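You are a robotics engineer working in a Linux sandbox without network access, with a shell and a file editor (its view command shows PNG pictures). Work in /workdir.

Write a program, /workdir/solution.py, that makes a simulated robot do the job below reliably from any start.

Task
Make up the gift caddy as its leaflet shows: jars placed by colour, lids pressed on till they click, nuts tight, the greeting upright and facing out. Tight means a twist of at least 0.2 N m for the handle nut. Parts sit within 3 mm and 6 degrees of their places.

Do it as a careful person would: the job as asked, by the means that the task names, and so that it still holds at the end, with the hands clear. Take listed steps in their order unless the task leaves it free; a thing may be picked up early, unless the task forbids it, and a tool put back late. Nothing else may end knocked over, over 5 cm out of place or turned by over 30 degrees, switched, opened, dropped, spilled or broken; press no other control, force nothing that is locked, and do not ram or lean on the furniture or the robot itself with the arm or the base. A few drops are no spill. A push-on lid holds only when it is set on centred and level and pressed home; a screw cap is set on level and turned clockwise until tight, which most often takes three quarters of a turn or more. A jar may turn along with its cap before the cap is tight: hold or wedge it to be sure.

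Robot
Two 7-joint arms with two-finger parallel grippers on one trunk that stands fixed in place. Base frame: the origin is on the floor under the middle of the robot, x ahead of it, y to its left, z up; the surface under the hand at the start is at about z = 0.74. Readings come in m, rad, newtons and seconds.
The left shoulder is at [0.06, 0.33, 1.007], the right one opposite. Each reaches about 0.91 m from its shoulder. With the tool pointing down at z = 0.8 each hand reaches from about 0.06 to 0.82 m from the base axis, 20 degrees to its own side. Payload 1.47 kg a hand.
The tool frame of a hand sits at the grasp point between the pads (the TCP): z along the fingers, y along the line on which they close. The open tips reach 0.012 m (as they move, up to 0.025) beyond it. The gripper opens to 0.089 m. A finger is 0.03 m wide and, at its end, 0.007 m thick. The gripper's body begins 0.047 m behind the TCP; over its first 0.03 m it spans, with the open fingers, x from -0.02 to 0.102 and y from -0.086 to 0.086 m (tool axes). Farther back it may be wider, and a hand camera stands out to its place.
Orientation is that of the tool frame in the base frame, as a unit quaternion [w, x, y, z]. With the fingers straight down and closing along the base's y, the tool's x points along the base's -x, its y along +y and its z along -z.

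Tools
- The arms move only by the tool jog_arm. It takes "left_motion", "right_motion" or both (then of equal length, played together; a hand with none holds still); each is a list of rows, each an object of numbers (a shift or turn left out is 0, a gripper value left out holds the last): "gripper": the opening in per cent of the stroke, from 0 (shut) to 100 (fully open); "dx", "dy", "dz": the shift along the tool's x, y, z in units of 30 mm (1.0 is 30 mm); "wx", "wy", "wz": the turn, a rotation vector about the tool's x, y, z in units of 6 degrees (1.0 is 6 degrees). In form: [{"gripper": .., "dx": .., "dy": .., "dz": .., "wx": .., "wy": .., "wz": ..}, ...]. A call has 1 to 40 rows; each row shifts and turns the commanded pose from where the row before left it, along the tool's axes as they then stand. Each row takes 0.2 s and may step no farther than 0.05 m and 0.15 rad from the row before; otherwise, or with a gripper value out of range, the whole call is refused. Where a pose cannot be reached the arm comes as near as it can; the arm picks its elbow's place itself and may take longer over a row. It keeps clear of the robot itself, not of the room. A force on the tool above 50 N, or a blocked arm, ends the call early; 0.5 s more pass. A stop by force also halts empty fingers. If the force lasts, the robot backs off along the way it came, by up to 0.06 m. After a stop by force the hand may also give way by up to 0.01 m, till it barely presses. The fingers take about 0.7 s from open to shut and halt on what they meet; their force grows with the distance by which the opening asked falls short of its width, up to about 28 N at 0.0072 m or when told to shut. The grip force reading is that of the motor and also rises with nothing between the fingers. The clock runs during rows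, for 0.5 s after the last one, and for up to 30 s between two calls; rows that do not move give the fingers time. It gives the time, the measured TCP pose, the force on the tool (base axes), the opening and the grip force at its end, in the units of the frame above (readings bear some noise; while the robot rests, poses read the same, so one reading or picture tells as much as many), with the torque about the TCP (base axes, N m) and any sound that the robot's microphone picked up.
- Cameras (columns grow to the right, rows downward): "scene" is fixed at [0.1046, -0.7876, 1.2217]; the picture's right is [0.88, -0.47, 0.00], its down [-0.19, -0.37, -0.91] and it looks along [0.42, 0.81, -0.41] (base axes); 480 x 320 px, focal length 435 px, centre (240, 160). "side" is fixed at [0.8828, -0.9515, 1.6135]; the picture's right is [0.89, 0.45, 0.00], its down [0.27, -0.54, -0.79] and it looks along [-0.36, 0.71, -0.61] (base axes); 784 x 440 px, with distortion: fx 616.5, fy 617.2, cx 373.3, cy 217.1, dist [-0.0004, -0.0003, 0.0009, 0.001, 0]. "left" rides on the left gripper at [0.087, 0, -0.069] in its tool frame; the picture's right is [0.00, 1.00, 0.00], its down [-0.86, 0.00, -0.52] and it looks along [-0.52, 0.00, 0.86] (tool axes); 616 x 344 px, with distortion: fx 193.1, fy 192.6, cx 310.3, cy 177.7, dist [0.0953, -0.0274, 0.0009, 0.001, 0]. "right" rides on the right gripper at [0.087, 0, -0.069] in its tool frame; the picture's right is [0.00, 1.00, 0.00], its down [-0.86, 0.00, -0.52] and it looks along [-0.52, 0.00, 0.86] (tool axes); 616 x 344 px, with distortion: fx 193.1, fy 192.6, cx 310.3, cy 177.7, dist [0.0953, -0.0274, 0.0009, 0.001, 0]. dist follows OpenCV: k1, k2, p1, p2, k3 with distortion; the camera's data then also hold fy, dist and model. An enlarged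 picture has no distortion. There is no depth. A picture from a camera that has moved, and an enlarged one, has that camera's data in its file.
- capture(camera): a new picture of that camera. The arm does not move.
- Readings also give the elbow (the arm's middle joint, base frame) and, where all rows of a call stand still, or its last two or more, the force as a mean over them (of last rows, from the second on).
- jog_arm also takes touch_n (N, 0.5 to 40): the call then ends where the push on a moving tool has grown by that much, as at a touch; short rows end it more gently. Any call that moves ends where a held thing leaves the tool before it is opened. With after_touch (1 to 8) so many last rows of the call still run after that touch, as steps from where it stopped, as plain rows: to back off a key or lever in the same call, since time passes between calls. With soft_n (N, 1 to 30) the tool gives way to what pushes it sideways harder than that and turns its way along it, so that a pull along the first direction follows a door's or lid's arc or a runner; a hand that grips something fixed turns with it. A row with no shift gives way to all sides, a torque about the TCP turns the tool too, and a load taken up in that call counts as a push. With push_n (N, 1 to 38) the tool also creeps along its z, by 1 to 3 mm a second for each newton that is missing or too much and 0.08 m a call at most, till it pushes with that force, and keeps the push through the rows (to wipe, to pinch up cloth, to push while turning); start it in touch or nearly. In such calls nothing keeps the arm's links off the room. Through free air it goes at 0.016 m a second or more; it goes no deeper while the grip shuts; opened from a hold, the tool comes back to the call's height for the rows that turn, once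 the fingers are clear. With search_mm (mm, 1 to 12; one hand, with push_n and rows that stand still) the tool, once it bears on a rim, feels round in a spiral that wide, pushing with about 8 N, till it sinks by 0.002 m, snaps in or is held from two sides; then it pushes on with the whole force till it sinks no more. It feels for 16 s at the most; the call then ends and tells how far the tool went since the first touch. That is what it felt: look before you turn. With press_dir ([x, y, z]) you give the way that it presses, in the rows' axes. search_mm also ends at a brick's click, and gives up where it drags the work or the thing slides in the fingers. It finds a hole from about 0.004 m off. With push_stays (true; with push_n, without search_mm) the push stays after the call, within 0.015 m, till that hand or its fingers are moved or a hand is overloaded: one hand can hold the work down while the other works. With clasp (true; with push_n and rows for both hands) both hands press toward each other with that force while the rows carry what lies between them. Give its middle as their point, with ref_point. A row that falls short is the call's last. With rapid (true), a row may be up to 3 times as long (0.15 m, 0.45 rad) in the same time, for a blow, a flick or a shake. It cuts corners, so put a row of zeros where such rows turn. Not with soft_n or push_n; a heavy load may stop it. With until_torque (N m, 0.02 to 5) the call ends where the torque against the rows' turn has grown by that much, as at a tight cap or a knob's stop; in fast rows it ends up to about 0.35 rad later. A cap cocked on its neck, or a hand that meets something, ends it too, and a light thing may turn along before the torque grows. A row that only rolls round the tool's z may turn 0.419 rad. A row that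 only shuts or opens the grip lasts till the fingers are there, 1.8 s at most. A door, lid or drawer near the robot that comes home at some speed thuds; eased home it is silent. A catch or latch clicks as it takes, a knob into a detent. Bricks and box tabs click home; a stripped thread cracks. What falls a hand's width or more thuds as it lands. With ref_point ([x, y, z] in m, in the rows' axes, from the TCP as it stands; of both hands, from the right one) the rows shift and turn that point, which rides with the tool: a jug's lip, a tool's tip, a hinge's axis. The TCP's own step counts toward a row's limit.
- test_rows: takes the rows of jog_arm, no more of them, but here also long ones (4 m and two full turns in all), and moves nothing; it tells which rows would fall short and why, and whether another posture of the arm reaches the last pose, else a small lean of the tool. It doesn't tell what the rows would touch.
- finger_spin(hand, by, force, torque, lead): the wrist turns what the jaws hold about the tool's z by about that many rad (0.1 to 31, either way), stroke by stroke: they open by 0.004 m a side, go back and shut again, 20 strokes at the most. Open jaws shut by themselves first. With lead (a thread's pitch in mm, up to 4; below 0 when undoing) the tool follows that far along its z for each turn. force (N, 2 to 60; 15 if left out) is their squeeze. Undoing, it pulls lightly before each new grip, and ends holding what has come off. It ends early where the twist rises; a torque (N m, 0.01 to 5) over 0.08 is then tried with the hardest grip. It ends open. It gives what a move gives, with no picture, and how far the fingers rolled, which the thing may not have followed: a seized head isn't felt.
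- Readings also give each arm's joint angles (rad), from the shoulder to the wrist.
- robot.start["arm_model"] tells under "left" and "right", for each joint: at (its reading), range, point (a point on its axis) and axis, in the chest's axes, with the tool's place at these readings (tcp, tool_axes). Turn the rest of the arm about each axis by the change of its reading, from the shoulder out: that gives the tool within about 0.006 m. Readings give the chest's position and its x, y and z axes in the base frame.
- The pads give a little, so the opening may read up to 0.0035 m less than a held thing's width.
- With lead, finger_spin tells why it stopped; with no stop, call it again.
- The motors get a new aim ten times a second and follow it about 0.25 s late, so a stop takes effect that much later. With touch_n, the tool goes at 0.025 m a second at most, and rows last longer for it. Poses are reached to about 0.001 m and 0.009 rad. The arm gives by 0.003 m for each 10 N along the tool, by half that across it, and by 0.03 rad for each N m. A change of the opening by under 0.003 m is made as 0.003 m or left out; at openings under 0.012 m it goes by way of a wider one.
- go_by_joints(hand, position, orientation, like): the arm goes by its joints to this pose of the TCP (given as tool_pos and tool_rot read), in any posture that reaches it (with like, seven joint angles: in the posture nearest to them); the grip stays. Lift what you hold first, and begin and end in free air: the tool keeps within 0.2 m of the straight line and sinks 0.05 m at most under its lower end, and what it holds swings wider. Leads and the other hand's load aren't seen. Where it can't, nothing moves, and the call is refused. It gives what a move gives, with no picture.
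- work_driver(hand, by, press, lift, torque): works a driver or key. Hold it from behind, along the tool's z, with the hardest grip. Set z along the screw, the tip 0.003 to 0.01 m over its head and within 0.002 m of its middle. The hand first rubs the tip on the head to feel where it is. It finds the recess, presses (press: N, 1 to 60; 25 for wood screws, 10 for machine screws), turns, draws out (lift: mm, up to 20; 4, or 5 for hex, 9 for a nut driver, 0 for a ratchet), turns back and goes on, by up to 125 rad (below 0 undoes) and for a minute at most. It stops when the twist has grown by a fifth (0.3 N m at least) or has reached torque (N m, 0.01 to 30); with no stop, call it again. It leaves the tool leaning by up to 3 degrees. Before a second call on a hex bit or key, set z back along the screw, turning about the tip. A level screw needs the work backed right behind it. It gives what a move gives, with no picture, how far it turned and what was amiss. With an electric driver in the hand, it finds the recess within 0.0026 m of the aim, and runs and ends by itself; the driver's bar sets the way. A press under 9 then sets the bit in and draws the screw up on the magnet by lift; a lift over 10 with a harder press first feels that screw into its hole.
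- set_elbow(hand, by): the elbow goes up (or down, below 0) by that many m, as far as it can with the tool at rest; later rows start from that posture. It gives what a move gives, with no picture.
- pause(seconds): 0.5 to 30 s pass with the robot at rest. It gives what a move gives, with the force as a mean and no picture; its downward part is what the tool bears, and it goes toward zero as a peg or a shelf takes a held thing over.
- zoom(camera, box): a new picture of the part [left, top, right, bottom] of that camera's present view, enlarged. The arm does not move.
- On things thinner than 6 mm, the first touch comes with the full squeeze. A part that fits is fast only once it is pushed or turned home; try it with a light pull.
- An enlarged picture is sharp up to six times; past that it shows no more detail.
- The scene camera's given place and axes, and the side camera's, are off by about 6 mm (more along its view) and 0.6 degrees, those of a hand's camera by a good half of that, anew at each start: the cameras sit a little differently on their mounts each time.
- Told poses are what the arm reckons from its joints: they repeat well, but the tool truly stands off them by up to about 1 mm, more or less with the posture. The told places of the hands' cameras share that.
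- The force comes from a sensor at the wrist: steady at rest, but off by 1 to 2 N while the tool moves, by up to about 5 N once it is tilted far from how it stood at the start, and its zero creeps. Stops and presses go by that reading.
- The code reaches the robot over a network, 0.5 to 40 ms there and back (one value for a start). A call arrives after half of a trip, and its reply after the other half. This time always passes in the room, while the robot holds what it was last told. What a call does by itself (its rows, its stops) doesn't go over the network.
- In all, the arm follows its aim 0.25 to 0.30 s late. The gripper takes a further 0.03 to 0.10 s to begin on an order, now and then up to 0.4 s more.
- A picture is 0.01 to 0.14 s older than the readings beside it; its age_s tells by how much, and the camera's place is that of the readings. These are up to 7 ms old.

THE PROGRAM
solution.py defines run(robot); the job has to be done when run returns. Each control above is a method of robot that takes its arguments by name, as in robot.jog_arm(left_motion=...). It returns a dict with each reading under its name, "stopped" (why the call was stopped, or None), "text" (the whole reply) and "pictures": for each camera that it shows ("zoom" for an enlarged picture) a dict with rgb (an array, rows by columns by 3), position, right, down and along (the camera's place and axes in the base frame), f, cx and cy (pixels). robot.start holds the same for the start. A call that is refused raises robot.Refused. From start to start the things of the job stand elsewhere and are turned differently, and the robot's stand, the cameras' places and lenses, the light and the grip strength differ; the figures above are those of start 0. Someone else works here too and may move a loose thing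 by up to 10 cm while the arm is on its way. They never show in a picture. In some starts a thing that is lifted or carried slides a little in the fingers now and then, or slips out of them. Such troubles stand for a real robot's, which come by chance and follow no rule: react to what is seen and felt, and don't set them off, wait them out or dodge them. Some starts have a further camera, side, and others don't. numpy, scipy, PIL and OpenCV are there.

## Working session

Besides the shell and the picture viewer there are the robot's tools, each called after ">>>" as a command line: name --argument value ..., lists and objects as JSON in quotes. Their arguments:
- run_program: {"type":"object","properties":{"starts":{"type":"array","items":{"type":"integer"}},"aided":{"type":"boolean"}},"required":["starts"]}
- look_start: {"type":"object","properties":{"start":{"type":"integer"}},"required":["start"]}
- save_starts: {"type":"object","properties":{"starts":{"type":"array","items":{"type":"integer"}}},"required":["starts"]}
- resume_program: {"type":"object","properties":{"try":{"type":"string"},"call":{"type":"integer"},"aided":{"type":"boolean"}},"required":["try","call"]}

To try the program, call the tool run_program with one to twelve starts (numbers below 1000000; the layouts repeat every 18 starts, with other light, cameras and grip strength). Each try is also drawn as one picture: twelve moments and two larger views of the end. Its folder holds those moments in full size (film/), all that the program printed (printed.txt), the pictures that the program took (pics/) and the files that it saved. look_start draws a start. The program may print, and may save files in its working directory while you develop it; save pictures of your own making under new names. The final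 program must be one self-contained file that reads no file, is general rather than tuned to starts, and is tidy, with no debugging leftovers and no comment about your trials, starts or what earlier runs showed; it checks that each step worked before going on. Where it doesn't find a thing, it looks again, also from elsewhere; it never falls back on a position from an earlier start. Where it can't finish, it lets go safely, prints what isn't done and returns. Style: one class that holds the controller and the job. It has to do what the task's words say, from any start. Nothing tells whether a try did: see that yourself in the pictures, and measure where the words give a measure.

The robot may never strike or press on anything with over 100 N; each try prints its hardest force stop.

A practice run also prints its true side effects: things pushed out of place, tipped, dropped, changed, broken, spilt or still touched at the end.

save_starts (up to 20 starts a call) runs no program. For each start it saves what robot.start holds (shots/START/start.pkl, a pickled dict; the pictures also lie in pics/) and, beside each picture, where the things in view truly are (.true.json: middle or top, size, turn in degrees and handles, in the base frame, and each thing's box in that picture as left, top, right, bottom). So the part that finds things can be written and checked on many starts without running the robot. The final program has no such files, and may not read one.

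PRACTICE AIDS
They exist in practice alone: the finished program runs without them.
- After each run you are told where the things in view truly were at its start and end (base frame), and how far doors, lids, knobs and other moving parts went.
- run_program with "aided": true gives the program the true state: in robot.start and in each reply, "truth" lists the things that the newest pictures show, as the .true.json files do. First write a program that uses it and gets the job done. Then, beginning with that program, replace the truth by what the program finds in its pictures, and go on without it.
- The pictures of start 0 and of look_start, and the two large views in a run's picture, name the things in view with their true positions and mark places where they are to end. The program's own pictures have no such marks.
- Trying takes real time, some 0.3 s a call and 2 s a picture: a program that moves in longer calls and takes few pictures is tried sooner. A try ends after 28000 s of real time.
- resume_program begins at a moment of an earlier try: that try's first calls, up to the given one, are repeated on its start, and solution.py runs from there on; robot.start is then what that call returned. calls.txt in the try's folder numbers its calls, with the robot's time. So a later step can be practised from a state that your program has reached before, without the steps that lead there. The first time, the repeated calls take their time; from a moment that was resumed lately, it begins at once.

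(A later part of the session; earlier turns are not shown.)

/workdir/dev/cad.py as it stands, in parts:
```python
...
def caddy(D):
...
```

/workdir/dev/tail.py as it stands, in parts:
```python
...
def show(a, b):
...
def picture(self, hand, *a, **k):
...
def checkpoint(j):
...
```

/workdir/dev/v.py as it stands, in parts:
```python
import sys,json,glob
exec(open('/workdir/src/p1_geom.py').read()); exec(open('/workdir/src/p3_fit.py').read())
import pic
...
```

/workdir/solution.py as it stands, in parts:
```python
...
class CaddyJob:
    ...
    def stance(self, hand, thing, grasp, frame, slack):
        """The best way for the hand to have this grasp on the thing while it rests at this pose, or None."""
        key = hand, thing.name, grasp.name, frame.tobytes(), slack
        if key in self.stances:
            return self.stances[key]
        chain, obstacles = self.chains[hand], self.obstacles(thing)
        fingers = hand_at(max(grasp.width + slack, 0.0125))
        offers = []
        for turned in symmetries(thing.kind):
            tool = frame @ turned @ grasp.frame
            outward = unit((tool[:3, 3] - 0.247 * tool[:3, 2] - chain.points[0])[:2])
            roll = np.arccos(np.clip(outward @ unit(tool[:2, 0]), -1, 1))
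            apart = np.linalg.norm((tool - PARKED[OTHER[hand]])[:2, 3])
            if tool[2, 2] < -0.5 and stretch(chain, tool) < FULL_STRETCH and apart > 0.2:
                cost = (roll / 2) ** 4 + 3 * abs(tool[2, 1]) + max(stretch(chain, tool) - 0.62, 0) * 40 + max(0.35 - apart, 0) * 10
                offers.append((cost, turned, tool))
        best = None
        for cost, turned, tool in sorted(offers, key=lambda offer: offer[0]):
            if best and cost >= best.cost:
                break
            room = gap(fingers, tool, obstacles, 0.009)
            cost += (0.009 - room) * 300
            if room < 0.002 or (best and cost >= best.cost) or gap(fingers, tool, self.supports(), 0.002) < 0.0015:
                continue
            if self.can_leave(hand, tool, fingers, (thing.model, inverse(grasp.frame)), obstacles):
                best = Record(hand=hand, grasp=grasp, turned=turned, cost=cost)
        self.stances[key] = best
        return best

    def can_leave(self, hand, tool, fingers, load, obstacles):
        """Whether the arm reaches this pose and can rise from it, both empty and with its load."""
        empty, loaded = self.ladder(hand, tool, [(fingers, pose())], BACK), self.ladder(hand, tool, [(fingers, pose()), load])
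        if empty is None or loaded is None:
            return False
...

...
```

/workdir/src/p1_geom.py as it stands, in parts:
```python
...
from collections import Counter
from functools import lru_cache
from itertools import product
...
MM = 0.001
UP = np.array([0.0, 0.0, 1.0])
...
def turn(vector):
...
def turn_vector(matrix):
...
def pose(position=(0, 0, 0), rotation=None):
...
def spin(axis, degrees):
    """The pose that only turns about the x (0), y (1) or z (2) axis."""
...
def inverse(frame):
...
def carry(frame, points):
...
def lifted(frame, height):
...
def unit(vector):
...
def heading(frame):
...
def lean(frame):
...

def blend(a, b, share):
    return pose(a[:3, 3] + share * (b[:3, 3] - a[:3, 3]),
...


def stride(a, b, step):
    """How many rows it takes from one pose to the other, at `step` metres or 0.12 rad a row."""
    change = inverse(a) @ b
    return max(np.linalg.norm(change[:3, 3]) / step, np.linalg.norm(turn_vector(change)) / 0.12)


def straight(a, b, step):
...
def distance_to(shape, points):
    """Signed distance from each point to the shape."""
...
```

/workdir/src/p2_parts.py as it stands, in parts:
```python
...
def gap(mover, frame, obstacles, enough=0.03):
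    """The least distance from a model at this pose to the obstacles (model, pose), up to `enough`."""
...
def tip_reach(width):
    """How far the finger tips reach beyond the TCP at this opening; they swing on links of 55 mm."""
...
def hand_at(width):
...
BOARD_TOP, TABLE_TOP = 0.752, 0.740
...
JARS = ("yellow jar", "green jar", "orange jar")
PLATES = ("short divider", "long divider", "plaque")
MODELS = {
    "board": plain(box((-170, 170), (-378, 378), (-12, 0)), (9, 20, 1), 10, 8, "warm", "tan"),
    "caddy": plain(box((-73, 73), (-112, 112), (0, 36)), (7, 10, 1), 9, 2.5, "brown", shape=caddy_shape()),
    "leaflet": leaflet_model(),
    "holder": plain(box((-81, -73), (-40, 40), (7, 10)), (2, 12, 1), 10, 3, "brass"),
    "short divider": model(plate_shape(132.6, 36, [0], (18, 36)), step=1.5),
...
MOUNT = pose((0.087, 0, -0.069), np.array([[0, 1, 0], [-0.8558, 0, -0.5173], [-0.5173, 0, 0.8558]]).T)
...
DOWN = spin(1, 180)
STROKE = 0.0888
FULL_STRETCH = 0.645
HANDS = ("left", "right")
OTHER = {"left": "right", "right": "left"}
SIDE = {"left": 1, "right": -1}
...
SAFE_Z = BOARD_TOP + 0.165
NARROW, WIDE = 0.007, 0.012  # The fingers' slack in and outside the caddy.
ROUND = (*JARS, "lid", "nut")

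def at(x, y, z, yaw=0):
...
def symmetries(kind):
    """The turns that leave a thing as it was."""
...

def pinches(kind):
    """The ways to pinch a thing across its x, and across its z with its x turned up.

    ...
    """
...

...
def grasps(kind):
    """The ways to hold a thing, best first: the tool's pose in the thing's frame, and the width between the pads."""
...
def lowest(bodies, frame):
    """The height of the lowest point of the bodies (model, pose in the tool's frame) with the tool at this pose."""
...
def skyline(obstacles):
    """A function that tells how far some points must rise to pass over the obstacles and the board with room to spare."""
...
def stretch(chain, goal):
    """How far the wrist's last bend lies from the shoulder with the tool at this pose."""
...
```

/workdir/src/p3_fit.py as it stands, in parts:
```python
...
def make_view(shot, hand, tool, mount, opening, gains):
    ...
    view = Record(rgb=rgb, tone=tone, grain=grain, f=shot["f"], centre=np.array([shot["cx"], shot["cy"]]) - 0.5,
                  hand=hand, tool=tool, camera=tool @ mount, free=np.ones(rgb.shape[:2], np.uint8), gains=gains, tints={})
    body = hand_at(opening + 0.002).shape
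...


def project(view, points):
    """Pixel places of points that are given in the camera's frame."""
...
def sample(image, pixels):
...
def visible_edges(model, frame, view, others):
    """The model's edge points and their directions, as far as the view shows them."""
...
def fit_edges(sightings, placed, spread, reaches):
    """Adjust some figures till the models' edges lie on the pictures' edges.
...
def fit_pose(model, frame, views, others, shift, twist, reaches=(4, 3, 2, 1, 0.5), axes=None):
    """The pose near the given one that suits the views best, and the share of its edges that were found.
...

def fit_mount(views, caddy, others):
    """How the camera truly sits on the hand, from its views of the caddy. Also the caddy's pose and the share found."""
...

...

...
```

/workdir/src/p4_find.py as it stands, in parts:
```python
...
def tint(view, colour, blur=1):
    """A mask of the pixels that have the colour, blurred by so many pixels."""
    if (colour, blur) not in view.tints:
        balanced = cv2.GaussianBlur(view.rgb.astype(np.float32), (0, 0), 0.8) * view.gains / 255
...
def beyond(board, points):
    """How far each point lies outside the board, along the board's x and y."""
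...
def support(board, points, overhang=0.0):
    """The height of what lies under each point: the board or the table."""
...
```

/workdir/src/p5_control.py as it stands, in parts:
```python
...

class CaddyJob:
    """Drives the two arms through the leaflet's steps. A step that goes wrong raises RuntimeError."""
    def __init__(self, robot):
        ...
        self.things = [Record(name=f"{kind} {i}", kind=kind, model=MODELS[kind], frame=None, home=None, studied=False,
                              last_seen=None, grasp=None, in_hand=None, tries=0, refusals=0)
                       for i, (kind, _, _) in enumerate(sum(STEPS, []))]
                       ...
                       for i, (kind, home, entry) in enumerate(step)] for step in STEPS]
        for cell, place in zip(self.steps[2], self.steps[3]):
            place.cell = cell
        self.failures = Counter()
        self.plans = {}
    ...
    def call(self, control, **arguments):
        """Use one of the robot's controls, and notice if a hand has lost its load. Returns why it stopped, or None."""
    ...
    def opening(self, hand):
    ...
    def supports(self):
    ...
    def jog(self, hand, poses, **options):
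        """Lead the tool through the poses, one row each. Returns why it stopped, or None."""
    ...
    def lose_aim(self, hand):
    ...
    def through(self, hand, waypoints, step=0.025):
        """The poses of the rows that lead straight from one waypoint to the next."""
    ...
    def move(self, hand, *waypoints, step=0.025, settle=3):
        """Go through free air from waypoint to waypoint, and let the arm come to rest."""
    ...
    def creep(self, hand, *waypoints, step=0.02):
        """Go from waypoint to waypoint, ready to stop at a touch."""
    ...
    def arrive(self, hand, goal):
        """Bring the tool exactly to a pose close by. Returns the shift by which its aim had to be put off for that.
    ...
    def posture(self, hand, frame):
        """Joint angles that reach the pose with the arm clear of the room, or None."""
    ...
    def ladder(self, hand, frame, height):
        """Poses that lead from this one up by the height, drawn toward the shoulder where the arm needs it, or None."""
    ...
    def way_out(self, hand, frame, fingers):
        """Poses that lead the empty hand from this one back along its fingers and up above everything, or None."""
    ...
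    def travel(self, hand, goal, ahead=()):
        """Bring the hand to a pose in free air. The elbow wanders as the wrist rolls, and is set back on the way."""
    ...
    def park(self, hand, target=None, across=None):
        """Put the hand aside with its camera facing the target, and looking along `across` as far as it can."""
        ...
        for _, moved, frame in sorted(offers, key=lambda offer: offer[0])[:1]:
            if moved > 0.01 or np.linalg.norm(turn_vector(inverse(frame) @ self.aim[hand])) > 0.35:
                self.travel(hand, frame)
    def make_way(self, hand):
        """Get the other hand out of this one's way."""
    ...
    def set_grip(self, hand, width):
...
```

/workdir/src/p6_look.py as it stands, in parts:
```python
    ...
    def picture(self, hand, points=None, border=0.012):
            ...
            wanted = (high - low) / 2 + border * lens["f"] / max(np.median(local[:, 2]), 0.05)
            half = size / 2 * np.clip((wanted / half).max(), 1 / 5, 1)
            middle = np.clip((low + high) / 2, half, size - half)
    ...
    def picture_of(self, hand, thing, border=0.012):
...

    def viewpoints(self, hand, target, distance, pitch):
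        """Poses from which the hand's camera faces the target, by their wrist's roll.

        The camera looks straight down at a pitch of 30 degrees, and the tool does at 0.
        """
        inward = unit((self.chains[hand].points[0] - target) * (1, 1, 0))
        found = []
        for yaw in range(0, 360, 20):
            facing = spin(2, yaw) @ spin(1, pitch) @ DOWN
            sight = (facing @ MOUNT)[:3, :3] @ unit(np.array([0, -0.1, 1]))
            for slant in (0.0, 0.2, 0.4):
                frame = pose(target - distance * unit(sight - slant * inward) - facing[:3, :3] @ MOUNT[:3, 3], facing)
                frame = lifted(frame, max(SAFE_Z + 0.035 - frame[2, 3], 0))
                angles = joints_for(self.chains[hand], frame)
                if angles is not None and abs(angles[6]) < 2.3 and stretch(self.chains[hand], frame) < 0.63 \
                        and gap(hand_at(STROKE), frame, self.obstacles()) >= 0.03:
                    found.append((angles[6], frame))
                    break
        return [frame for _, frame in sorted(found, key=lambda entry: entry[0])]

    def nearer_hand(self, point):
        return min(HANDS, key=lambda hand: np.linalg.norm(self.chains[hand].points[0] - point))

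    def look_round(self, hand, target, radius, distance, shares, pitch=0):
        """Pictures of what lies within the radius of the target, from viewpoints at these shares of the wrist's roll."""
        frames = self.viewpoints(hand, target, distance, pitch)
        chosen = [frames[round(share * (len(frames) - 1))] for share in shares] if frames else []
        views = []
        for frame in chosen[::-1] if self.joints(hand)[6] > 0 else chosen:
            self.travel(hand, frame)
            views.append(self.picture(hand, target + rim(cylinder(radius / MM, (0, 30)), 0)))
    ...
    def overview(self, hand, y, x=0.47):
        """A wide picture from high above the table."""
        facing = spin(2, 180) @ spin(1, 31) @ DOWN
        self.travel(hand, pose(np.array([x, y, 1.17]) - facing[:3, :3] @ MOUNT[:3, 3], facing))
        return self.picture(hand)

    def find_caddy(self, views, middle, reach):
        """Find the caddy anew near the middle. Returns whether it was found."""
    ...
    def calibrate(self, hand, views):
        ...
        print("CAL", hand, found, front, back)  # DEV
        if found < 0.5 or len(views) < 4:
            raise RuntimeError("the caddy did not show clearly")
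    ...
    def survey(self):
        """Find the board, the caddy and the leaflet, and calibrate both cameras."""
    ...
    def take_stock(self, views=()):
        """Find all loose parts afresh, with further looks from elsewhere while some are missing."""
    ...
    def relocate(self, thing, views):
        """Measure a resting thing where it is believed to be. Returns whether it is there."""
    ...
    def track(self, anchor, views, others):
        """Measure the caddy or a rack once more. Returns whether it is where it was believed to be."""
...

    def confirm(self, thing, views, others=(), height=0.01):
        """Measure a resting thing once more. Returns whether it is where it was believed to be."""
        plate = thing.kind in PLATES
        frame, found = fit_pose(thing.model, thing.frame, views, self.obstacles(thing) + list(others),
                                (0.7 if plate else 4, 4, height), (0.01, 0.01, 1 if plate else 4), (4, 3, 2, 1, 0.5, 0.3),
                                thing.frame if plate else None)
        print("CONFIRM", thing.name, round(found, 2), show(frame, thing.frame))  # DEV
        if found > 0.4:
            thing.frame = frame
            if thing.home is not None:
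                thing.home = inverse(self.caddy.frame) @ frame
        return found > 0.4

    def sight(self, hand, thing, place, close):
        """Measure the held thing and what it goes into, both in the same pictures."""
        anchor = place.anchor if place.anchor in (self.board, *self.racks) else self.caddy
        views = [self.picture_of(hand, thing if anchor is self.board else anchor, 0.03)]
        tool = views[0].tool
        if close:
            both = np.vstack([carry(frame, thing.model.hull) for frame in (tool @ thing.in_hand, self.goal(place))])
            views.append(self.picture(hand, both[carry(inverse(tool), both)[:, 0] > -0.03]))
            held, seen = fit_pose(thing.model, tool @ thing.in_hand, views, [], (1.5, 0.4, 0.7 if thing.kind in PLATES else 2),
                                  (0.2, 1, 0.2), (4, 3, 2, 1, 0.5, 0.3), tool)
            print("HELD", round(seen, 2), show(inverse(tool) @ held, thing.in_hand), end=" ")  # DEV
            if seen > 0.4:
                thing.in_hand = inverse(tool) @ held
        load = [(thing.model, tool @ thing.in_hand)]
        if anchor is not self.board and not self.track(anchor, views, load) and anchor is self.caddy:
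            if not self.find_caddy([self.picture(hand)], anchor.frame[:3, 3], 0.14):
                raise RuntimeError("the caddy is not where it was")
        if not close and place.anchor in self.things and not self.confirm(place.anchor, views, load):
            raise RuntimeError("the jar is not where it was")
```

```bash
cd /workdir && python3 - <<'EOF'
p='src/p5_control.py'; s=open(p).read()
s=s.replace('''        for cell, place in zip(self.steps[2], self.steps[3]):
            place.cell = cell
''','')
s=s.replace('''last_seen=None, grasp=None, in_hand=None, tries=0, refusals=0)''','''last_seen=None, grasp=None, in_hand=None, put=None, picks=0, tries=0, bumps=0)''')
s=s.replace('''                if min(np.linalg.norm(turn_vector(inverse(frame) @ end)) for end in (mark, way[-1] @ spin(2, 0))) > 0.5 \\
                        and np.linalg.norm(turn_vector(inverse(frame) @ mark)) > 1.1:
''','''                if angle_between(frame, mark) > 1.1 and angle_between(frame, goal) > 0.4:
''')
s=s.replace("np.linalg.norm(turn_vector(inverse(frame) @ self.aim[hand])) > 0.35","angle_between(frame, self.aim[hand]) > 0.35")
open(p,'w').write(s)
p='src/p1_geom.py'; s=open(p).read()
s=s.replace('''def stride(a, b, step):
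    """How many rows it takes from one pose to the other, at `step` metres or 0.12 rad a row."""
    change = inverse(a) @ b
    return max(np.linalg.norm(change[:3, 3]) / step, np.linalg.norm(turn_vector(change)) / 0.12)
''','''def angle_between(a, b):
    return np.arccos(np.clip(((a[:3, :3] * b[:3, :3]).sum() - 1) / 2, -1, 1))


def stride(a, b, step):
    """How many rows it takes from one pose to the other, at `step` metres or 0.12 rad a row."""
    return max(np.linalg.norm((a - b)[:3, 3]) / step, angle_between(a, b) / 0.12)
''')
s=s.replace('''def blend(a, b, share):''','''def aimed(axis):
    """A pose at the origin whose z points along the axis."""
    return pose(rotation=Rotation.align_vectors(axis, UP)[0].as_matrix())


def blend(a, b, share):''')
s=s.replace("from functools import lru_cache","from functools import lru_cache, wraps")
open(p,'w').write(s)
p='src/p2_parts.py'; s=open(p).read()
s=s.replace('''def pinches(kind):''','''def misplacement(kind, frame, goal):
    """How far, sideways and in height, the thing's farthest corner is from where it belongs."""
    points = MODELS[kind].corners * ((0, 0, 1) if kind in ROUND else 1)
    offs = [carry(frame @ turned, points) - carry(goal, points) for turned in symmetries(kind)]
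    off = min(offs, key=np.linalg.norm)
    return np.linalg.norm(off[:, :2], axis=1).max(), np.abs(off[:, 2]).max()


def pinches(kind):''')
open(p,'w').write(s)

p='src/p3_fit.py'; s=open(p).read()
s=s.replace('''def fit_mount(''','''def align(view, model, frame, others):
    """Turn the view's camera a little, so that a known thing shows in its place. Returns the share of its edges found."""
    def turned(figures):
        return view.camera @ pose(rotation=turn(figures))

    figures, found = fit_edges([(view, model, others)], lambda values: [(turned(values), frame)], (0.003, 0.003, 0.002),
                               (3, 2, 1, 0.5))
    if found[0] > 0.4:
        view.camera = turned(figures)
    return np.nan_to_num(found[0])


def edge_field(view, blur):
    """The picture's edges, blurred by so many pixels. Each is the cosine and sine of twice its normal's angle."""
    if "edges" not in view.maps:
        across, down = (cv2.Sobel(view.tone, cv2.CV_32F, *order, scale=1 / 8) for order in ((1, 0), (0, 1)))
        doubled = np.dstack([(across ** 2 - down ** 2).sum(2), 2 * (across * down).sum(2)])
        size = np.sqrt(np.linalg.norm(doubled, axis=2))
        ridge = cv2.Canny(*((slope * 2 / view.grain * 10).astype(np.int16) for slope in (across, down)), 25, 45, L2gradient=True)
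        view.maps["edges"] = unit(doubled) * ((ridge > 0) * view.free * size / (size + 2 * view.grain))[..., None].astype(np.float32)
    if blur not in view.maps:
        view.maps[blur] = cv2.GaussianBlur(view.maps["edges"], (0, 0), blur) * 2.5 * blur
    return view.maps[blur]


def edge_support(view, points, tangents, blur):
    """How well (up to 1) the picture's edges run along the tangents at these points, all in the camera's frame."""
    pixels = project(view, points)
    x, y = np.moveaxis(unit(tangents[..., :2] * points[..., 2:] - points[..., :2] * tangents[..., 2:]), -1, 0)
    width = np.clip(round(blur * view.f / max(np.median(points[..., 2]), 0.05)), 1, 12)
    field = sample(edge_field(view, int(width)), pixels)
    return np.clip(field[..., 0] * (y * y - x * x) - 2 * field[..., 1] * x * y, -0.3, 1)


def fit_load(model, tool, in_hand, views, others):
    """How a thing truly lies in the hand, and the share of its edges found. It may have slid and turned between the pads."""
    slides = np.array([at(x, 0, z + 12) @ spin(1, pitch) @ at(0, 0, -12) for x in range(-16, 17, 2) for z in range(-8, 21, 2)
                       for pitch in range(-27, 28, 3)])
    frames, scores = tool @ slides @ in_hand, np.zeros(len(slides))
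    for view in views:
        points, tangents = (values[::3] for values in visible_edges(model, tool @ in_hand, view, others))
        change = (inverse(view.camera) @ frames).astype(np.float32)
        turns = change[:, :3, :3].transpose(0, 2, 1)
        if len(points) > 3:
            scores += edge_support(view, points @ turns + change[:, None, :3, 3], tangents @ turns, 1.2 * MM).mean(1)
    fits = [fit_pose(model, frame, views, others, (2, 0.4, 2), (0.3, 2, 0.3), (4, 3, 2, 1, 0.5, 0.3), tool)
            for frame in (tool @ in_hand, frames[scores.argmax()])]
    frame, found = fits[fits[1][1] > fits[0][1] + 0.06]
    return inverse(tool) @ frame, found


def fit_mount(''')
s=s.replace("gains=gains, tints={})","gains=gains, maps={})")
open(p,'w').write(s)
p='src/p4_find.py'; s=open(p).read()
s=s.replace("view.tints","view.maps")
open(p,'w').write(s)

p='src/p6_look.py'; s=open(p).read()
s=s.replace("(wanted / half).max(), 1 / 5, 1)","(wanted / half).max(), 1 / 6, 1)")
a=s.index('    def viewpoints('); b=s.index('    def nearer_hand')
s=s[:a]+'''    def viewpoints(self, hand, target, distance, pitch):
        """Poses from which the hand's camera faces the target, by their wrist's roll.

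        The camera looks straight down at a pitch of 30 degrees, and the tool does at 0.
        """
        inward = unit((self.chains[hand].points[0] - target) * (1, 1, 0))
        found = []
        for yaw in range(0, 360, 20):
            facing = spin(2, yaw) @ spin(1, pitch) @ DOWN
            sight = (facing @ MOUNT)[:3, :3] @ unit(np.array([0, -0.1, 1]))
            for slant, farther in ((0, 1), (0.2, 1), (0.4, 1), (0.6, 1.1), (0.9, 1.2), (1.3, 1.35)):
                eye = target - farther * distance * unit(sight - slant * inward)
                frame = pose(eye - facing[:3, :3] @ MOUNT[:3, 3], facing)
                frame = lifted(frame, max(SAFE_Z + 0.035 - frame[2, 3], 0))
                right, down, along = carry(inverse(frame @ MOUNT), target)
                if abs(right) > along or not -0.6 < down / along < 0.25 or stretch(self.chains[hand], frame) > 0.63 \\
                        or SIDE[hand] * (frame - self.board.frame)[1, 3] < -0.17:
                    continue
                angles = self.posture(hand, frame)
                if angles is not None and abs(angles[6]) < 2.3 and gap(hand_at(STROKE), frame, self.obstacles()) >= 0.03:
                    found.append((angles[6], frame))
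                    break
        return [frame for _, frame in sorted(found, key=lambda entry: entry[0])]

'''+s[b:]
s=s.replace('''        views = []
        for frame in chosen''','''        views = []
        self.make_way(hand)
        for frame in chosen''')
s=s.replace('''        facing = spin(2, 180) @ spin(1, 31) @ DOWN
''','''        facing = spin(2, 180) @ spin(1, 31) @ DOWN
        self.make_way(hand)
''')
s=s.replace("or len(views) < 4","or len(views) < 3")
a=s.index('    def confirm(')
s=s[:a]+'''    def confirm(self, thing, views, others=(), height=0.01):
        """Measure a resting thing once more. Returns whether it is where it was believed to be."""
        frame, found = fit_pose(thing.model, thing.frame, views, self.obstacles(thing) + list(others),
                                (4, 4, height), (0.01, 0.01, 0.01 if thing.kind in ROUND and lean(thing.frame) < 5 else 3),
                                (4, 3, 2, 1, 0.5, 0.3))
        print("CONFIRM", thing.name, round(found, 2), show(frame, thing.frame))  # DEV
        if found > 0.4:
            thing.frame = frame
            if thing.home is not None:
                thing.home = inverse(self.caddy.frame) @ frame
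        return found > 0.4

    def watch(self, hand, points, anchor):
        """The other hand's picture of the points, set right by the anchor that shows in it too."""
        if anchor is self.board:
            return self.picture(OTHER[hand], points, 0.03)
        view = self.picture(OTHER[hand], np.vstack([points, carry(anchor.frame, anchor.model.hull)]))
        found = align(view, anchor.model, anchor.frame, self.obstacles(anchor) + self.bodies(hand, self.tool(hand)))
        print("ALIGN", round(found, 2), show(view.camera, view.tool @ self.mount[OTHER[hand]])[-14:], end=" ")  # DEV
        return view

    def measure_load(self, hand, views):
        """Measure how the thing lies in the hand, from the hand's own view and others. Returns whether it has slid."""
        thing, tool = self.held[hand], views[0].tool
        hands = [(hand_at(self.opening(each)), self.tool(each)) for each in HANDS]
        in_hand, found = fit_load(thing.model, tool, thing.in_hand, views, self.obstacles() + hands)
        print("HELD", round(found, 2), show(in_hand, thing.in_hand), end=" ")  # DEV
        if found > 0.4:
            thing.in_hand = in_hand
        slid = max(misplacement(thing.kind, thing.in_hand, inverse(thing.grasp.frame))) > 2 * MM
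        if slid:
            thing.grasp = Record(frame=inverse(thing.in_hand), width=thing.grasp.width, cost=0.0)
        return slid

    def sight(self, hand, thing, place):
        """Measure the held thing and what it goes into. Returns whether the plan for it still stands."""
        anchor = place.anchor if place.anchor in (self.board, *self.racks) else self.caddy
        tool, goal = self.tool(hand), self.goal(place)
        load = [(thing.model, tool @ thing.in_hand)]
        both = np.vstack([carry(frame, thing.model.hull) for frame in (load[0][1], goal)])
        views = [self.picture(hand, both[carry(inverse(tool), both)[:, 0] > min(carry(thing.in_hand, thing.model.hull)[:, 0].max(), 0) - 0.03])]
        if anchor is not self.board:
            views.append(self.picture_of(hand, anchor, 0.03))
            if not self.track(anchor, views, load) and anchor is self.caddy \\
                    and not self.find_caddy([self.picture(each) for each in HANDS], anchor.frame[:3, 3], 0.14):
                raise RuntimeError("the caddy is not where it was")
        watched = self.watch(hand, both, anchor)
        if place.anchor in self.things and not self.confirm(place.anchor, [views[0], watched], self.bodies(hand, tool)):
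            raise RuntimeError("the jar is not where it was")
        slid = self.measure_load(hand, [views[0], watched])
        return not slid and stride(goal, self.goal(place), 0.008) < 1

'''
open(p,'w').write(s)

p='src/p5_control.py'; s=open(p).read()
s=s.replace('''class CaddyJob:''','''def remembered(method):
    """Work a plan out only once for the same arguments, till the job forgets its plans."""
    @wraps(method)
    def recall(self, *arguments):
        key = method, *(value.tobytes() if isinstance(value, np.ndarray) else id(value) if isinstance(value, Record) else value
                        for value in arguments)
        if key not in self.plans:
            self.plans[key] = method(self, *arguments)
        return self.plans[key]

    return recall


class CaddyJob:''')
open(p,'w').write(s)
EOF
cat > src/p7_plan.py <<'EOF'
    # ------------------------------------------------------------ planning

    @staticmethod
    def goal(place):
        return place.anchor.frame @ place.home

    @remembered
    def stance(self, hand, thing, grasp, frame, slack):
        """The best way for the hand to have this grasp on the thing while it rests at this pose, or None."""
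        chain, obstacles = self.chains[hand], self.obstacles(thing)
        fingers = hand_at(max(grasp.width + slack, 0.0125))
        offers = []
        for turned in symmetries(thing.kind):
            tool = frame @ turned @ grasp.frame
            if tool[2, 2] > -0.5:
                continue
            wrist, reach = carry(tool, (0, 0, -0.247)), stretch(chain, tool)
            roll = np.arccos(np.clip(unit((wrist - chain.points[0])[:2]) @ unit(tool[:2, 0]), -1, 1))
            beyond_middle = max(-SIDE[hand] * (point[1] - self.board.frame[1, 3]) for point in (wrist, tool[:3, 3]))
            if reach < FULL_STRETCH and beyond_middle < 0.2:
                cost = (roll / 2) ** 4 + 3 * abs(tool[2, 1]) + max(reach - 0.62, 0) * 40 + max(beyond_middle - 0.1, 0) * 10
                offers.append((cost, turned, tool))
        best = None
        for cost, turned, tool in sorted(offers, key=lambda offer: offer[0]):
            if best and cost >= best.cost:
                break
            if gap(fingers, tool, self.supports(), 0.002) < 0.0007:
                continue
            room = gap(fingers, tool, obstacles, 0.009)
            cost += (0.009 - room) * 300
            if room >= 0.002 and not (best and cost >= best.cost) \
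                    and self.can_leave(hand, tool, fingers, (thing.model, inverse(grasp.frame)), obstacles):
                best = Record(hand=hand, grasp=grasp, turned=turned, slack=slack, cost=cost)
        return best

    def can_leave(self, hand, tool, fingers, load, obstacles):
        """Whether the arm reaches this pose and can rise from it, both empty and with its load."""
        empty = self.way_out(hand, tool, fingers)
        loaded = self.ladder(hand, tool, SAFE_Z - lowest([(fingers, pose()), load], tool))
        if empty is None or loaded is None or not all(self.can_roll(hand, frame) for frame in (tool, empty[-1], loaded[-1])):
            return False
        drawn_in = [frame for frame in loaded if np.linalg.norm((frame - tool)[:2, 3]) > MM]
        return all(gap(fingers, frame, [*obstacles, (load[0], tool @ load[1])], 0.002) >= 0.002 for frame in empty[1:]) \
            and all(gap(fingers, frame, obstacles, 0.002) >= 0.002 for frame in loaded[1:]) \
            and all(gap(load[0], frame @ load[1], obstacles, 0.004) >= 0.004 for frame in drawn_in)

    def can_roll(self, hand, frame):
        """Whether the arm reaches the pose with some roll of the wrist to spare."""
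        angles = self.posture(hand, frame)
        return angles is not None and abs(angles[6]) < 2.55

    @remembered
    def free_spots(self, thing):
        """Level spots with room round them, in the board's frame, best first."""
        spots = np.array([(x, y, 0) for x in np.arange(-0.12, 0.13, 0.03) for y in np.arange(-0.33, 0.58, 0.03)])
        points = carry(self.board.frame, spots)
        room = np.min([distance_to(other.shape, carry(inverse(frame), points + 0.01 * UP))
                       for other, frame in self.obstacles(thing)], 0)
        level = np.abs(beyond(self.board.frame, points).max(1)) > thing.model.half[0] + 0.015
        reach = np.linalg.norm(points[:, None] - [chain.points[0] for chain in self.chains.values()], axis=2)
        merit = np.minimum(room, thing.model.half[:2].max() + 0.07) - 0.1 * np.abs(reach.min(1) - 0.55) - 0.03 * reach.max(1)
        chosen = []
        for i in np.argsort(-merit):
            if level[i] and room[i] > thing.model.half[0] + 0.02 and all(np.linalg.norm(spots[i] - spot) > 0.08 for spot in chosen):
                chosen.append(spots[i] + UP * (support(self.board.frame, points[i]) - BOARD_TOP))
        return chosen[:8]

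    def open_rests(self, thing, attitudes):
        """Places on the free spots for the thing in these attitudes: each as it is put down, and as it then lies."""
        model, others, places = thing.model, self.obstacles(thing), []
        for (attitude, settled), spot in product(attitudes, self.free_spots(thing)):
            home, lies = (pose(spot - carry(turned, model.middle) * (1, 1, 0) - UP * lowest([(model, pose())], turned)) @ turned
                          for turned in (attitude, settled))
            outside = beyond(self.board.frame, carry(self.board.frame @ home, model.corners)).max(1)
            if gap(model, self.board.frame @ home, others) > 0.015 and outside.min() * outside.max() > 0:
                places.append(Record(anchor=self.board, home=home, lies=lies, entry=0.01))
        return places

    @remembered
    def rests(self, thing):
        """Places where the thing can be put down and taken anew, best first. A nut may be let tip onto its face."""
        if thing.kind in PLATES:
            return [Record(anchor=rack, home=spin(2, yaw), lies=spin(2, yaw), entry=0.008) for rack in self.racks
                    for yaw in ((0, 180) if thing.kind == "plaque" else (0,))
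                    if rack.model.half[1] < thing.model.half[1] and gap(thing.model, rack.frame, self.obstacles(thing)) > 0]
        attitudes = [(spin(2, yaw), spin(2, yaw)) for yaw in ((0, 90) if thing.kind == "bar" else (0,))]
        for yaw in range(0, 360, 90):
            if thing.kind in JARS:
                attitudes.append((spin(2, yaw) @ spin(1, 90),) * 2)
            if thing.kind == "nut":
                attitudes.append((spin(2, yaw) @ spin(1, 45), pose()))
        return self.open_rests(thing, attitudes)

    @remembered
    def meeting(self, giver, thing, grasp, second):
        """Where in the air the thing can pass from this grasp to the second one, by the other hand. None if it cannot."""
        hands = giver, OTHER[giver]
        fingers = hand_at(max(grasp.width + NARROW, 0.0125)), hand_at(second.width + WIDE)
        offers = []
        for turned in symmetries(thing.kind)[::3 if thing.kind in ROUND else 1]:
            tools = grasp.frame, turned @ second.frame
            if all(gap(fingers[i], tools[i] @ pose((0, 0, -back)), [(fingers[1 - i], tools[1 - i])], 0.008) >= 0.008
                   for i, back in ((1, 0), (1, 0.03), (0, 0.03))):
                apart = SIDE[giver] * unit(carry(tools[0], (0, 0, -0.2)) - carry(tools[1], (0, 0, -0.2)))
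                abreast = spin(0, -90) @ inverse(aimed(apart)) @ pose(-thing.model.middle)
                for pitch, yaw in product(range(0, 360, 20), (0, -25, 25)):
                    frame = spin(2, yaw) @ spin(1, pitch) @ abreast
                    pointing = np.array([(frame @ tool)[:3, 2] for tool in tools])
                    if pointing[:, 2].max() < 0.15:
                        cameras = np.array([(frame @ tool)[:3, 0] for tool in tools])
                        cost = pointing[:, 2].sum() + abs(yaw) / 100 - 0.3 * (cameras @ (0.7, 0, 0.7)).sum()
                        offers.append((cost, turned, frame, tools))
        wanting = skyline(self.obstacles(thing))
        spots = carry(self.board.frame, [(x, y, 0) for x in (-0.1, -0.03, 0.04) for y in np.arange(-0.25, 0.26, 0.05)])
        for cost, turned, frame, tools in sorted(offers, key=lambda offer: offer[0])[:24]:
            poses = [(hand, body, frame @ tool @ pose((0, 0, -back)))
                     for hand, body, tool in zip(hands, fingers, tools) for back in (0, APPROACH)]
            points = np.vstack([carry(frame, thing.model.hull), *(carry(tool, body.hull) for _, body, tool in poses)])
            raised = spots + UP * (wanting(points + spots[:, None])[:, None] + 0.012)
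            for spot in raised[np.argsort(raised[:, 2] + 0.2 * np.abs(raised[:, 1]) + 0.2 * np.abs(raised[:, 0] - 0.47))[:9:2]]:
                ends = [(hand, pose(spot) @ tool) for hand, _, tool in poses]
                ends += [(hand, lifted(tool, max(SAFE_Z - lowest([(fingers[1], pose())], tool), 0))) for hand, tool in ends[1::2]]
                if all(stretch(self.chains[hand], tool) < 0.63 and self.can_roll(hand, tool) for hand, tool in ends):
                    return Record(place=None, frame=pose(spot) @ frame, second=second, turned=turned, cost=3 + cost)
        return None

    @remembered
    def best_put(self, hand, thing, grasp, place, depth):
        """What to do with the held thing, so that it reaches its place after so many changes of grasp. None if it cannot."""
        if depth == 0:
            in_hand = inverse(grasp.frame)
            tilt, aside = 90 - abs(lean(in_hand) - 90), np.hypot(*carry(in_hand, thing.model.middle)[:2])
            fit = {"nut": tilt < 3.5 and aside < 2.2 * MM, "lid": tilt < 13}.get(thing.kind, True)
            stance = fit and self.stance(hand, thing, grasp, self.goal(place), NARROW)
            return Record(**vars(stance), place=place) if stance else None
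        for rest in self.rests(thing):
            stance = self.stance(hand, thing, grasp, self.goal(rest), NARROW)
            if stance and stance.cost < 4 and self.best_pick(thing, rest.anchor.frame @ rest.lies, place, depth - 1):
                return Record(**vars(stance), place=rest)
        for second, put in self.best_grasps(OTHER[hand], thing, place, depth - 1):
            meeting = self.meeting(hand, thing, grasp, second)
            if meeting:
                return Record(**{**vars(meeting), "cost": meeting.cost + second.cost + put.cost})
        return None

    @remembered
    def best_grasps(self, hand, thing, place, depth):
        """The grasps from which the hand can bring the thing to its place, each with its put, best first."""
        found = []
        for grasp in grasps(thing.kind):
            put = len(found) < (8 if depth else 24) and self.best_put(hand, thing, grasp, place, depth)
            if put:
                found.append((grasp, put))
        return sorted(found, key=lambda entry: entry[0].cost + entry[1].cost)

    @remembered
    def best_pick(self, thing, frame, place, depth):
        """How to take the thing from this pose, so that it reaches its place after so many changes of grasp, or None."""
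        best, least, count = None, np.inf, 0
        for grasp, hand in product(grasps(thing.kind), HANDS):
            cost = grasp.cost + 0.7 * self.failures[thing.name, hand, id(grasp)]
            if cost >= least or (depth and count >= 4):
                continue
            pick = self.stance(hand, thing, grasp, frame, WIDE) or self.stance(hand, thing, grasp, frame, NARROW)
            cost += pick.cost + (pick.slack == NARROW) if pick else np.inf
            put = cost < least and self.best_put(hand, thing, grasp, place, depth)
            if put:
                count += 1
                if cost + put.cost < least:
                    best, least = Record(**vars(pick), put=put, total=cost + put.cost), cost + put.cost
        return best

    def choose(self, places):
        """The next thing to take and how to take it, or None if none can be brought to its place."""
        self.plans = {}
        pairs = [(thing, place) for place in places for thing in self.things
                 if thing.kind == place.kind and thing.home is None and thing.frame is not None]
        pairs.sort(key=lambda pair: (not self.seated(*pair, 0.006), np.linalg.norm((pair[0].frame - self.caddy.frame)[:3, 3])))
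        for depth, (thing, place) in product(range(3), pairs):
            pick = self.best_pick(thing, thing.frame, place, depth)
            if pick:
                return thing, pick
        return None

    def replan(self, hand, thing, places):
        """What to do next with the held thing. If nothing leads on, it is put down wherever that can be done."""
        self.plans = {}
        for depth, place in product(range(3), places):
            put = place.kind == thing.kind and self.best_put(hand, thing, thing.grasp, place, depth)
            if put:
                return put
        return self.put_aside(hand, thing)

    def put_aside(self, hand, thing):
        """A put for the held thing on any rest, be it just as it hangs in the hand."""
        self.plans = {}
        hanging = [(spin(2, yaw) @ DOWN @ thing.in_hand,) * 2 for yaw in (180, 90, 270)]
        for rest in self.rests(thing) + self.open_rests(thing, hanging):
            stance = self.stance(hand, thing, thing.grasp, self.goal(rest), NARROW)
            if stance:
                return Record(**vars(stance), place=rest)
        raise RuntimeError(f"there is nowhere to put the {thing.kind}")

    def seated(self, thing, place, tolerance):
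        """Whether the thing sits in its place, but for the pressing of a lid or the turning of a nut."""
        aside, height = misplacement(thing.kind, thing.frame, self.goal(place))
        return aside < tolerance and height < tolerance + {"lid": 2 * MM, "nut": place.entry}.get(thing.kind, 0.5 * MM)

EOF
cat > src/p8_steps.py <<'EOF'
    # ------------------------------------------------------------ the steps

    def rise(self, hand):
        """Leave the work gently, and go up above everything."""
        frame, bodies = self.aim[hand], self.bodies(hand)
        if lowest(bodies, frame) < SAFE_Z - 0.005:
            rungs = self.ladder(hand, frame, SAFE_Z - lowest(bodies, frame)) if self.held[hand] \
                else self.way_out(hand, frame, bodies[0][0])
            rungs = rungs or [frame, lifted(frame, 0.05)]
            self.move(hand, *self.through(hand, rungs[1:3], 0.007), *rungs[3:])

    def let_go(self, hand, width):
        self.held[hand] = None
        self.set_grip(hand, max(width + NARROW, 0.0125, self.opening(hand)))

    def grip(self, hand, thing, grasp):
        """Shut the fingers, and check that they have the thing between them."""
        self.set_grip(hand, 0)
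        print("GRIP", hand, thing.name, round(self.opening(hand) * 1000, 1), show(self.tool(hand), self.aim[hand]))  # DEV
        if not max(grasp.width - 0.005, MM) < self.opening(hand) < grasp.width + 0.003:
            self.set_grip(hand, grasp.width + NARROW)
            raise RuntimeError(f"the fingers missed the {thing.kind}")
        self.held[hand], thing.grasp, thing.in_hand = thing, grasp, inverse(grasp.frame)

    def come_down(self, hand, thing, rungs):
        """Come down to a resting thing in two stages, with a look before each. rungs() gives the way up from it."""
        self.travel(hand, rungs()[-1], rungs()[:1])
        for level in (lowest([(thing.model, pose())], thing.frame) + 2 * thing.model.half[2] + 0.03, 0):
            if not self.confirm(thing, [self.picture_of(hand, thing, 0.015)]):
                raise RuntimeError(f"the {thing.kind} is not where it was")
            way = [rung for rung in rungs()[::-1]
                   if lowest(self.bodies(hand), rung) >= level and rung[2, 3] < self.aim[hand][2, 3] + MM]
            if way:
                self.creep(hand, *way)

    def fetch(self, thing, pick):
        """Take hold of the thing as planned."""
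        hand, grasp = pick.hand, pick.grasp

        def rungs():
            way = self.way_out(hand, thing.frame @ pick.turned @ grasp.frame, hand_at(self.opening(hand)))
            if way is None:
                raise RuntimeError(f"the {thing.kind} is out of reach")
            return way

        self.stand_by(hand, thing, pick.put)
        self.set_grip(hand, grasp.width + pick.slack)
        self.come_down(hand, thing, rungs)
        self.grip(hand, thing, grasp)
        thing.frame, thing.put = thing.frame @ pick.turned, pick.put

    def stand_by(self, hand, thing, put):
        """Have the other hand watch the place where the thing is to be put."""
        if put.place is None:
            self.make_way(hand)
        else:
            tool = self.goal(put.place) @ put.turned @ put.grasp.frame
            self.park(OTHER[hand], tool[:3, 3], tool[:3, 1])

    def hand_over(self, giver, thing, meeting):
        """Pass the thing to the other hand in the air."""
        taker, grasp, second = OTHER[giver], thing.grasp, meeting.second

        def target():
            return self.tool(giver) @ thing.in_hand @ meeting.turned @ second.frame

        self.set_grip(taker, second.width + WIDE)
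        self.travel(giver, meeting.frame @ grasp.frame)
        self.travel(taker, target() @ pose((0, 0, -APPROACH)), [target()])
        points = carry(self.tool(giver) @ thing.in_hand, thing.model.hull)
        self.measure_load(giver, [self.picture(hand, points, 0.025) for hand in (giver, taker)])
        if gap(hand_at(self.opening(taker)), target(), [(hand_at(self.opening(giver)), self.tool(giver))]) < 0.004:
            self.park(taker)
            return
        try:
            self.creep(taker, target() @ pose((0, 0, -APPROACH)), target(), step=0.005)
            self.held[giver] = None
            self.grip(taker, thing, second)
        except RuntimeError:
            self.held[giver] = thing if thing.frame is not None else None
            self.move(taker, self.aim[taker] @ pose((0, 0, -APPROACH)), step=0.01)
            self.park(taker)
            raise
        self.let_go(giver, grasp.width)
        self.move(giver, self.aim[giver] @ pose((0, 0, -APPROACH)), step=0.01, settle=0)
        self.park(giver)

    def lower(self, hand, goal, entry):
        """Slide the load down to the goal, slowly where it enters and where it lands. Returns whether it went in."""
        marks = [(entry - 0.003, 0.0015), (0.005, 0.004)] if entry > 0.012 else []
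        poses = [self.aim[hand]]
        for height, step in marks + [(-0.005, 0.0015)]:
            poses += straight(poses[-1], lifted(goal, height), step)
        stopped = self.jog(hand, poses[1:], touch_n=4)
        print("LOWER", (stopped or "")[:18], show(self.tool(hand), goal), self.state[hand + "_wrist_force"])  # DEV
        return self.tool(hand)[2, 3] - goal[2, 3] < min(0.009, entry - 0.0012)

    def insert(self, hand, thing, put):
        """Carry the held thing to its place or a rest, and set it in. Returns False if that has to be planned anew."""
        place, hover = put.place, put.place.entry + 0.012

        def target():
            return self.goal(place) @ put.turned @ inverse(thing.in_hand)

        def rungs(goal, height):
            way = self.ladder(hand, lifted(goal, hover), height)
            if way is None:
                raise RuntimeError(f"the place for the {thing.kind} is out of reach")
            return way

        self.stand_by(hand, thing, put)
        points = np.vstack([carry(frame, body.hull) for body, frame in self.bodies(hand, lifted(target(), hover))])
        self.travel(hand, rungs(target(), skyline(self.obstacles())(points))[-1], [target()])
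        while self.sight(hand, thing, place):
            goal = pose(self.goal(place)[:3, :2] @ SEARCH[thing.bumps % len(SEARCH)] * MM) @ target()
            height = (self.aim[hand] - goal)[2, 3] - hover
            if height > 0.035:
                self.creep(hand, *rungs(goal, height)[::-1])
                continue
            shift = self.arrive(hand, lifted(goal, place.entry + 0.005))
            if self.lower(hand, shift @ goal, place.entry):
                return True
            self.move(hand, lifted(self.aim[hand], (goal - self.aim[hand])[2, 3] + hover), step=0.004)
            thing.bumps += 1
            if thing.bumps % len(SEARCH) == 0:
                raise RuntimeError(f"the {thing.kind} does not go in")
        return False

    def deliver(self, hand, thing, put):
        """Set the held thing into its place or onto a rest, fasten it there, let go and check it."""
        place, final = put.place, put.place in self.open_places()
        thing.frame = self.tool(hand) @ thing.in_hand
        in_place = final and thing.tries % 3 < 2 and self.seated(thing, place, 0.002)
        if not in_place and not self.insert(hand, thing, put):
            return
        thing.tries += final
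        if final and thing.kind == "nut":
            self.tighten(hand, thing, place)
        frame = self.goal(place) if final else place.anchor.frame @ place.lies
        offset = carry(self.tool(hand) @ thing.in_hand, thing.model.middle) - carry(frame, thing.model.middle)
        thing.frame, thing.studied = pose(offset * (1, 1, 0)) @ frame, final or place.lies is place.home or place.anchor in self.racks
        self.let_go(hand, thing.grasp.width)
        if final and thing.kind == "lid":
            self.press(hand, thing)
        self.rise(hand)
        if final:
            self.accept(hand, thing, place)

    def accept(self, hand, thing, place):
        """Look at a thing that was set into its place, and count it as done if it sits well."""
        views = [self.picture_of(hand, self.caddy), self.picture_of(hand, thing)]
        self.track(self.caddy, views[:1], [])
        views.append(self.watch(hand, carry(thing.frame, thing.model.hull), self.caddy))
        if not self.confirm(thing, views, height=2):
            raise RuntimeError(f"the {thing.kind} is not where it was put")
        print("DONE", thing.name, (np.array(misplacement(thing.kind, thing.frame, self.goal(place))) * 1000).round(1), show(thing.frame, self.goal(place)))  # DEV
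        if thing.kind in ("lid", "nut") or self.seated(thing, place, (1.6 + 0.4 * thing.tries) * MM):
            thing.home, place.thing = inverse(self.caddy.frame) @ thing.frame, thing
            if place in self.steps[2]:
                self.steps[3][self.steps[2].index(place)].anchor = thing

    def press(self, hand, lid):
        """Press on a lid with the shut finger tips, harder step by step, till it clicks.

        Under the load the arm yields away from its shoulder, so each step steers against that.
        """
        top = pose(carry(lid.frame, (0, 0, 0.014 + tip_reach(0)))) @ spin(2, heading(self.aim[hand]) + 180) @ DOWN
        self.move(hand, lifted(self.aim[hand], 0.016), lifted(top, 0.008), step=0.007, settle=0)
        self.set_grip(hand, 0)
        inward = unit((self.chains[hand].points[0] - top[:3, 3]) * (1, 1, 0))
        idle, aim, clicked = np.array(self.state[hand + "_wrist_force"]), top, False
        force = np.zeros(3)
        while not clicked and force[2] < 38 and aim[2, 3] > top[2, 3] - 0.04:
            drift = ((self.tool(hand) - top)[:3, 3] - 0.0002 * force) * (1, 1, 0)
            aim = pose(0.001 * inward - 0.7 * drift - 0.004 * UP) @ aim
            stopped = self.jog(hand, self.through(hand, [aim], 0.003) + [aim])
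            force, clicked = self.state[hand + "_wrist_force"] - idle, "snap" in self.state.get("heard", "")
            if stopped:
                break
        print("PRESS", stopped, show(aim, top), show(self.tool(hand), top), force.round(1), self.state.get("heard"))  # DEV
        self.move(hand, top, lifted(top, 0.008), step=0.004, settle=0)
        if not clicked:
            raise RuntimeError("the lid did not click")

    def tighten(self, hand, nut, place):
        """Screw the nut down till it takes the torque."""
        self.held[hand], stopped = None, None
        for _ in range(5):
            stopped = self.call("finger_spin", hand=hand, by=31, force=20, torque=0.3, lead=1.0)
            self.lose_aim(hand)
            nut.frame = self.tool(hand) @ nut.in_hand
            print("SPIN", show(nut.frame, self.goal(place))[:16], stopped, self.state["fingers rolled"], self.opening(hand))  # DEV
            if stopped:
                break
        if "torque asked" not in (stopped or "") or misplacement("nut", nut.frame, self.goal(place))[1] > 0.004:
            raise RuntimeError("the nut did not come tight")

    def open_places(self):
        """The places that are still empty in the leaflet's earliest unfinished step."""
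        for step in self.steps:
            places = [place for place in step if place.thing is None]
            if places:
                return places
        return []

    def advance(self, places):
        """Take the next thing, or bring the held one a leg nearer to its place."""
        for hand, thing in self.held.items():
            if thing:
                put, thing.put = thing.put or self.replan(hand, thing, places), None
                print("LEG", self.state["clock"], hand, "handover" if put.place is None else "place" if put.place in places else "rest")  # DEV
                return self.hand_over(hand, thing, put) if put.place is None else self.deliver(hand, thing, put)
        chosen = self.choose(places)
        if chosen is None:
            raise RuntimeError("no part is in reach")
        thing, pick = chosen
        if not thing.studied and (lean(thing.frame) > 5 or abs(beyond(self.board.frame, thing.frame[:3, 3]).max()) < 0.025):
            return self.study(self.nearer_hand(thing.frame[:3, 3]), thing)
        print("PLAN", self.state["clock"], thing.name, pick.hand, round(lean(inverse(pick.grasp.frame))), round(pick.total, 1))  # DEV
        self.failures[thing.name, pick.hand, id(pick.grasp)] += 1
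        return self.fetch(thing, pick)

    def study(self, hand, thing):
        """Measure a thing from several sides."""
        views = self.look_round(hand, carry(thing.frame, thing.model.middle), thing.model.half.max(), 0.24, (0.1, 0.5, 0.9))
        if not self.relocate(thing, views):
            raise RuntimeError(f"the {thing.kind} is not where it was")
        thing.studied = True

    def free_hands(self):
        """Put down what is held, and bring both hands up."""
        for hand in HANDS:
            thing = self.held[hand]
            while self.held[hand]:
                self.deliver(hand, thing, self.put_aside(hand, thing))
            if lowest(self.bodies(hand), self.aim[hand]) < SAFE_Z - 0.005:
                self.set_grip(hand, max(self.opening(hand), 0.0125))
                self.rise(hand)

    def recover(self):
        """Get the hands free after a setback, and look at everything anew."""
        self.free_hands()
        self.find_caddy([self.overview("left", 0.15)], self.caddy.frame[:3, 3], 0.14)
        self.take_stock()

    def work(self):
        self.survey()
        setbacks, upset = 0, False
        while self.open_places():
            try:
                if upset:
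                    self.recover()
                    upset = False
                checkpoint(self)  # DEV
                self.advance(self.open_places())
            except RuntimeError as trouble:
                print("Setback:", trouble)
                setbacks, upset = setbacks + 1, True
                if setbacks > 2:
                    raise
        for hand in HANDS:
            self.park(hand)
EOF
python3 - <<'EOF'
p='/workdir/src/p2_parts.py'; s=open(p).read()
s=s.replace('''ROUND = (*JARS''','''APPROACH = 0.06  # How far from a held thing the other hand lines up with it.
SEARCH = ((0, 0), (0, 0), (0, 1), (0, -1), (1, 0), (-1, 0), (0, 2), (0, -2))  # The shifts (mm) to try if it won't go in.
ROUND = (*JARS''')
open(p,'w').write(s)
EOF
dev/build.sh tail.py && echo ok
```

```text
ok
```

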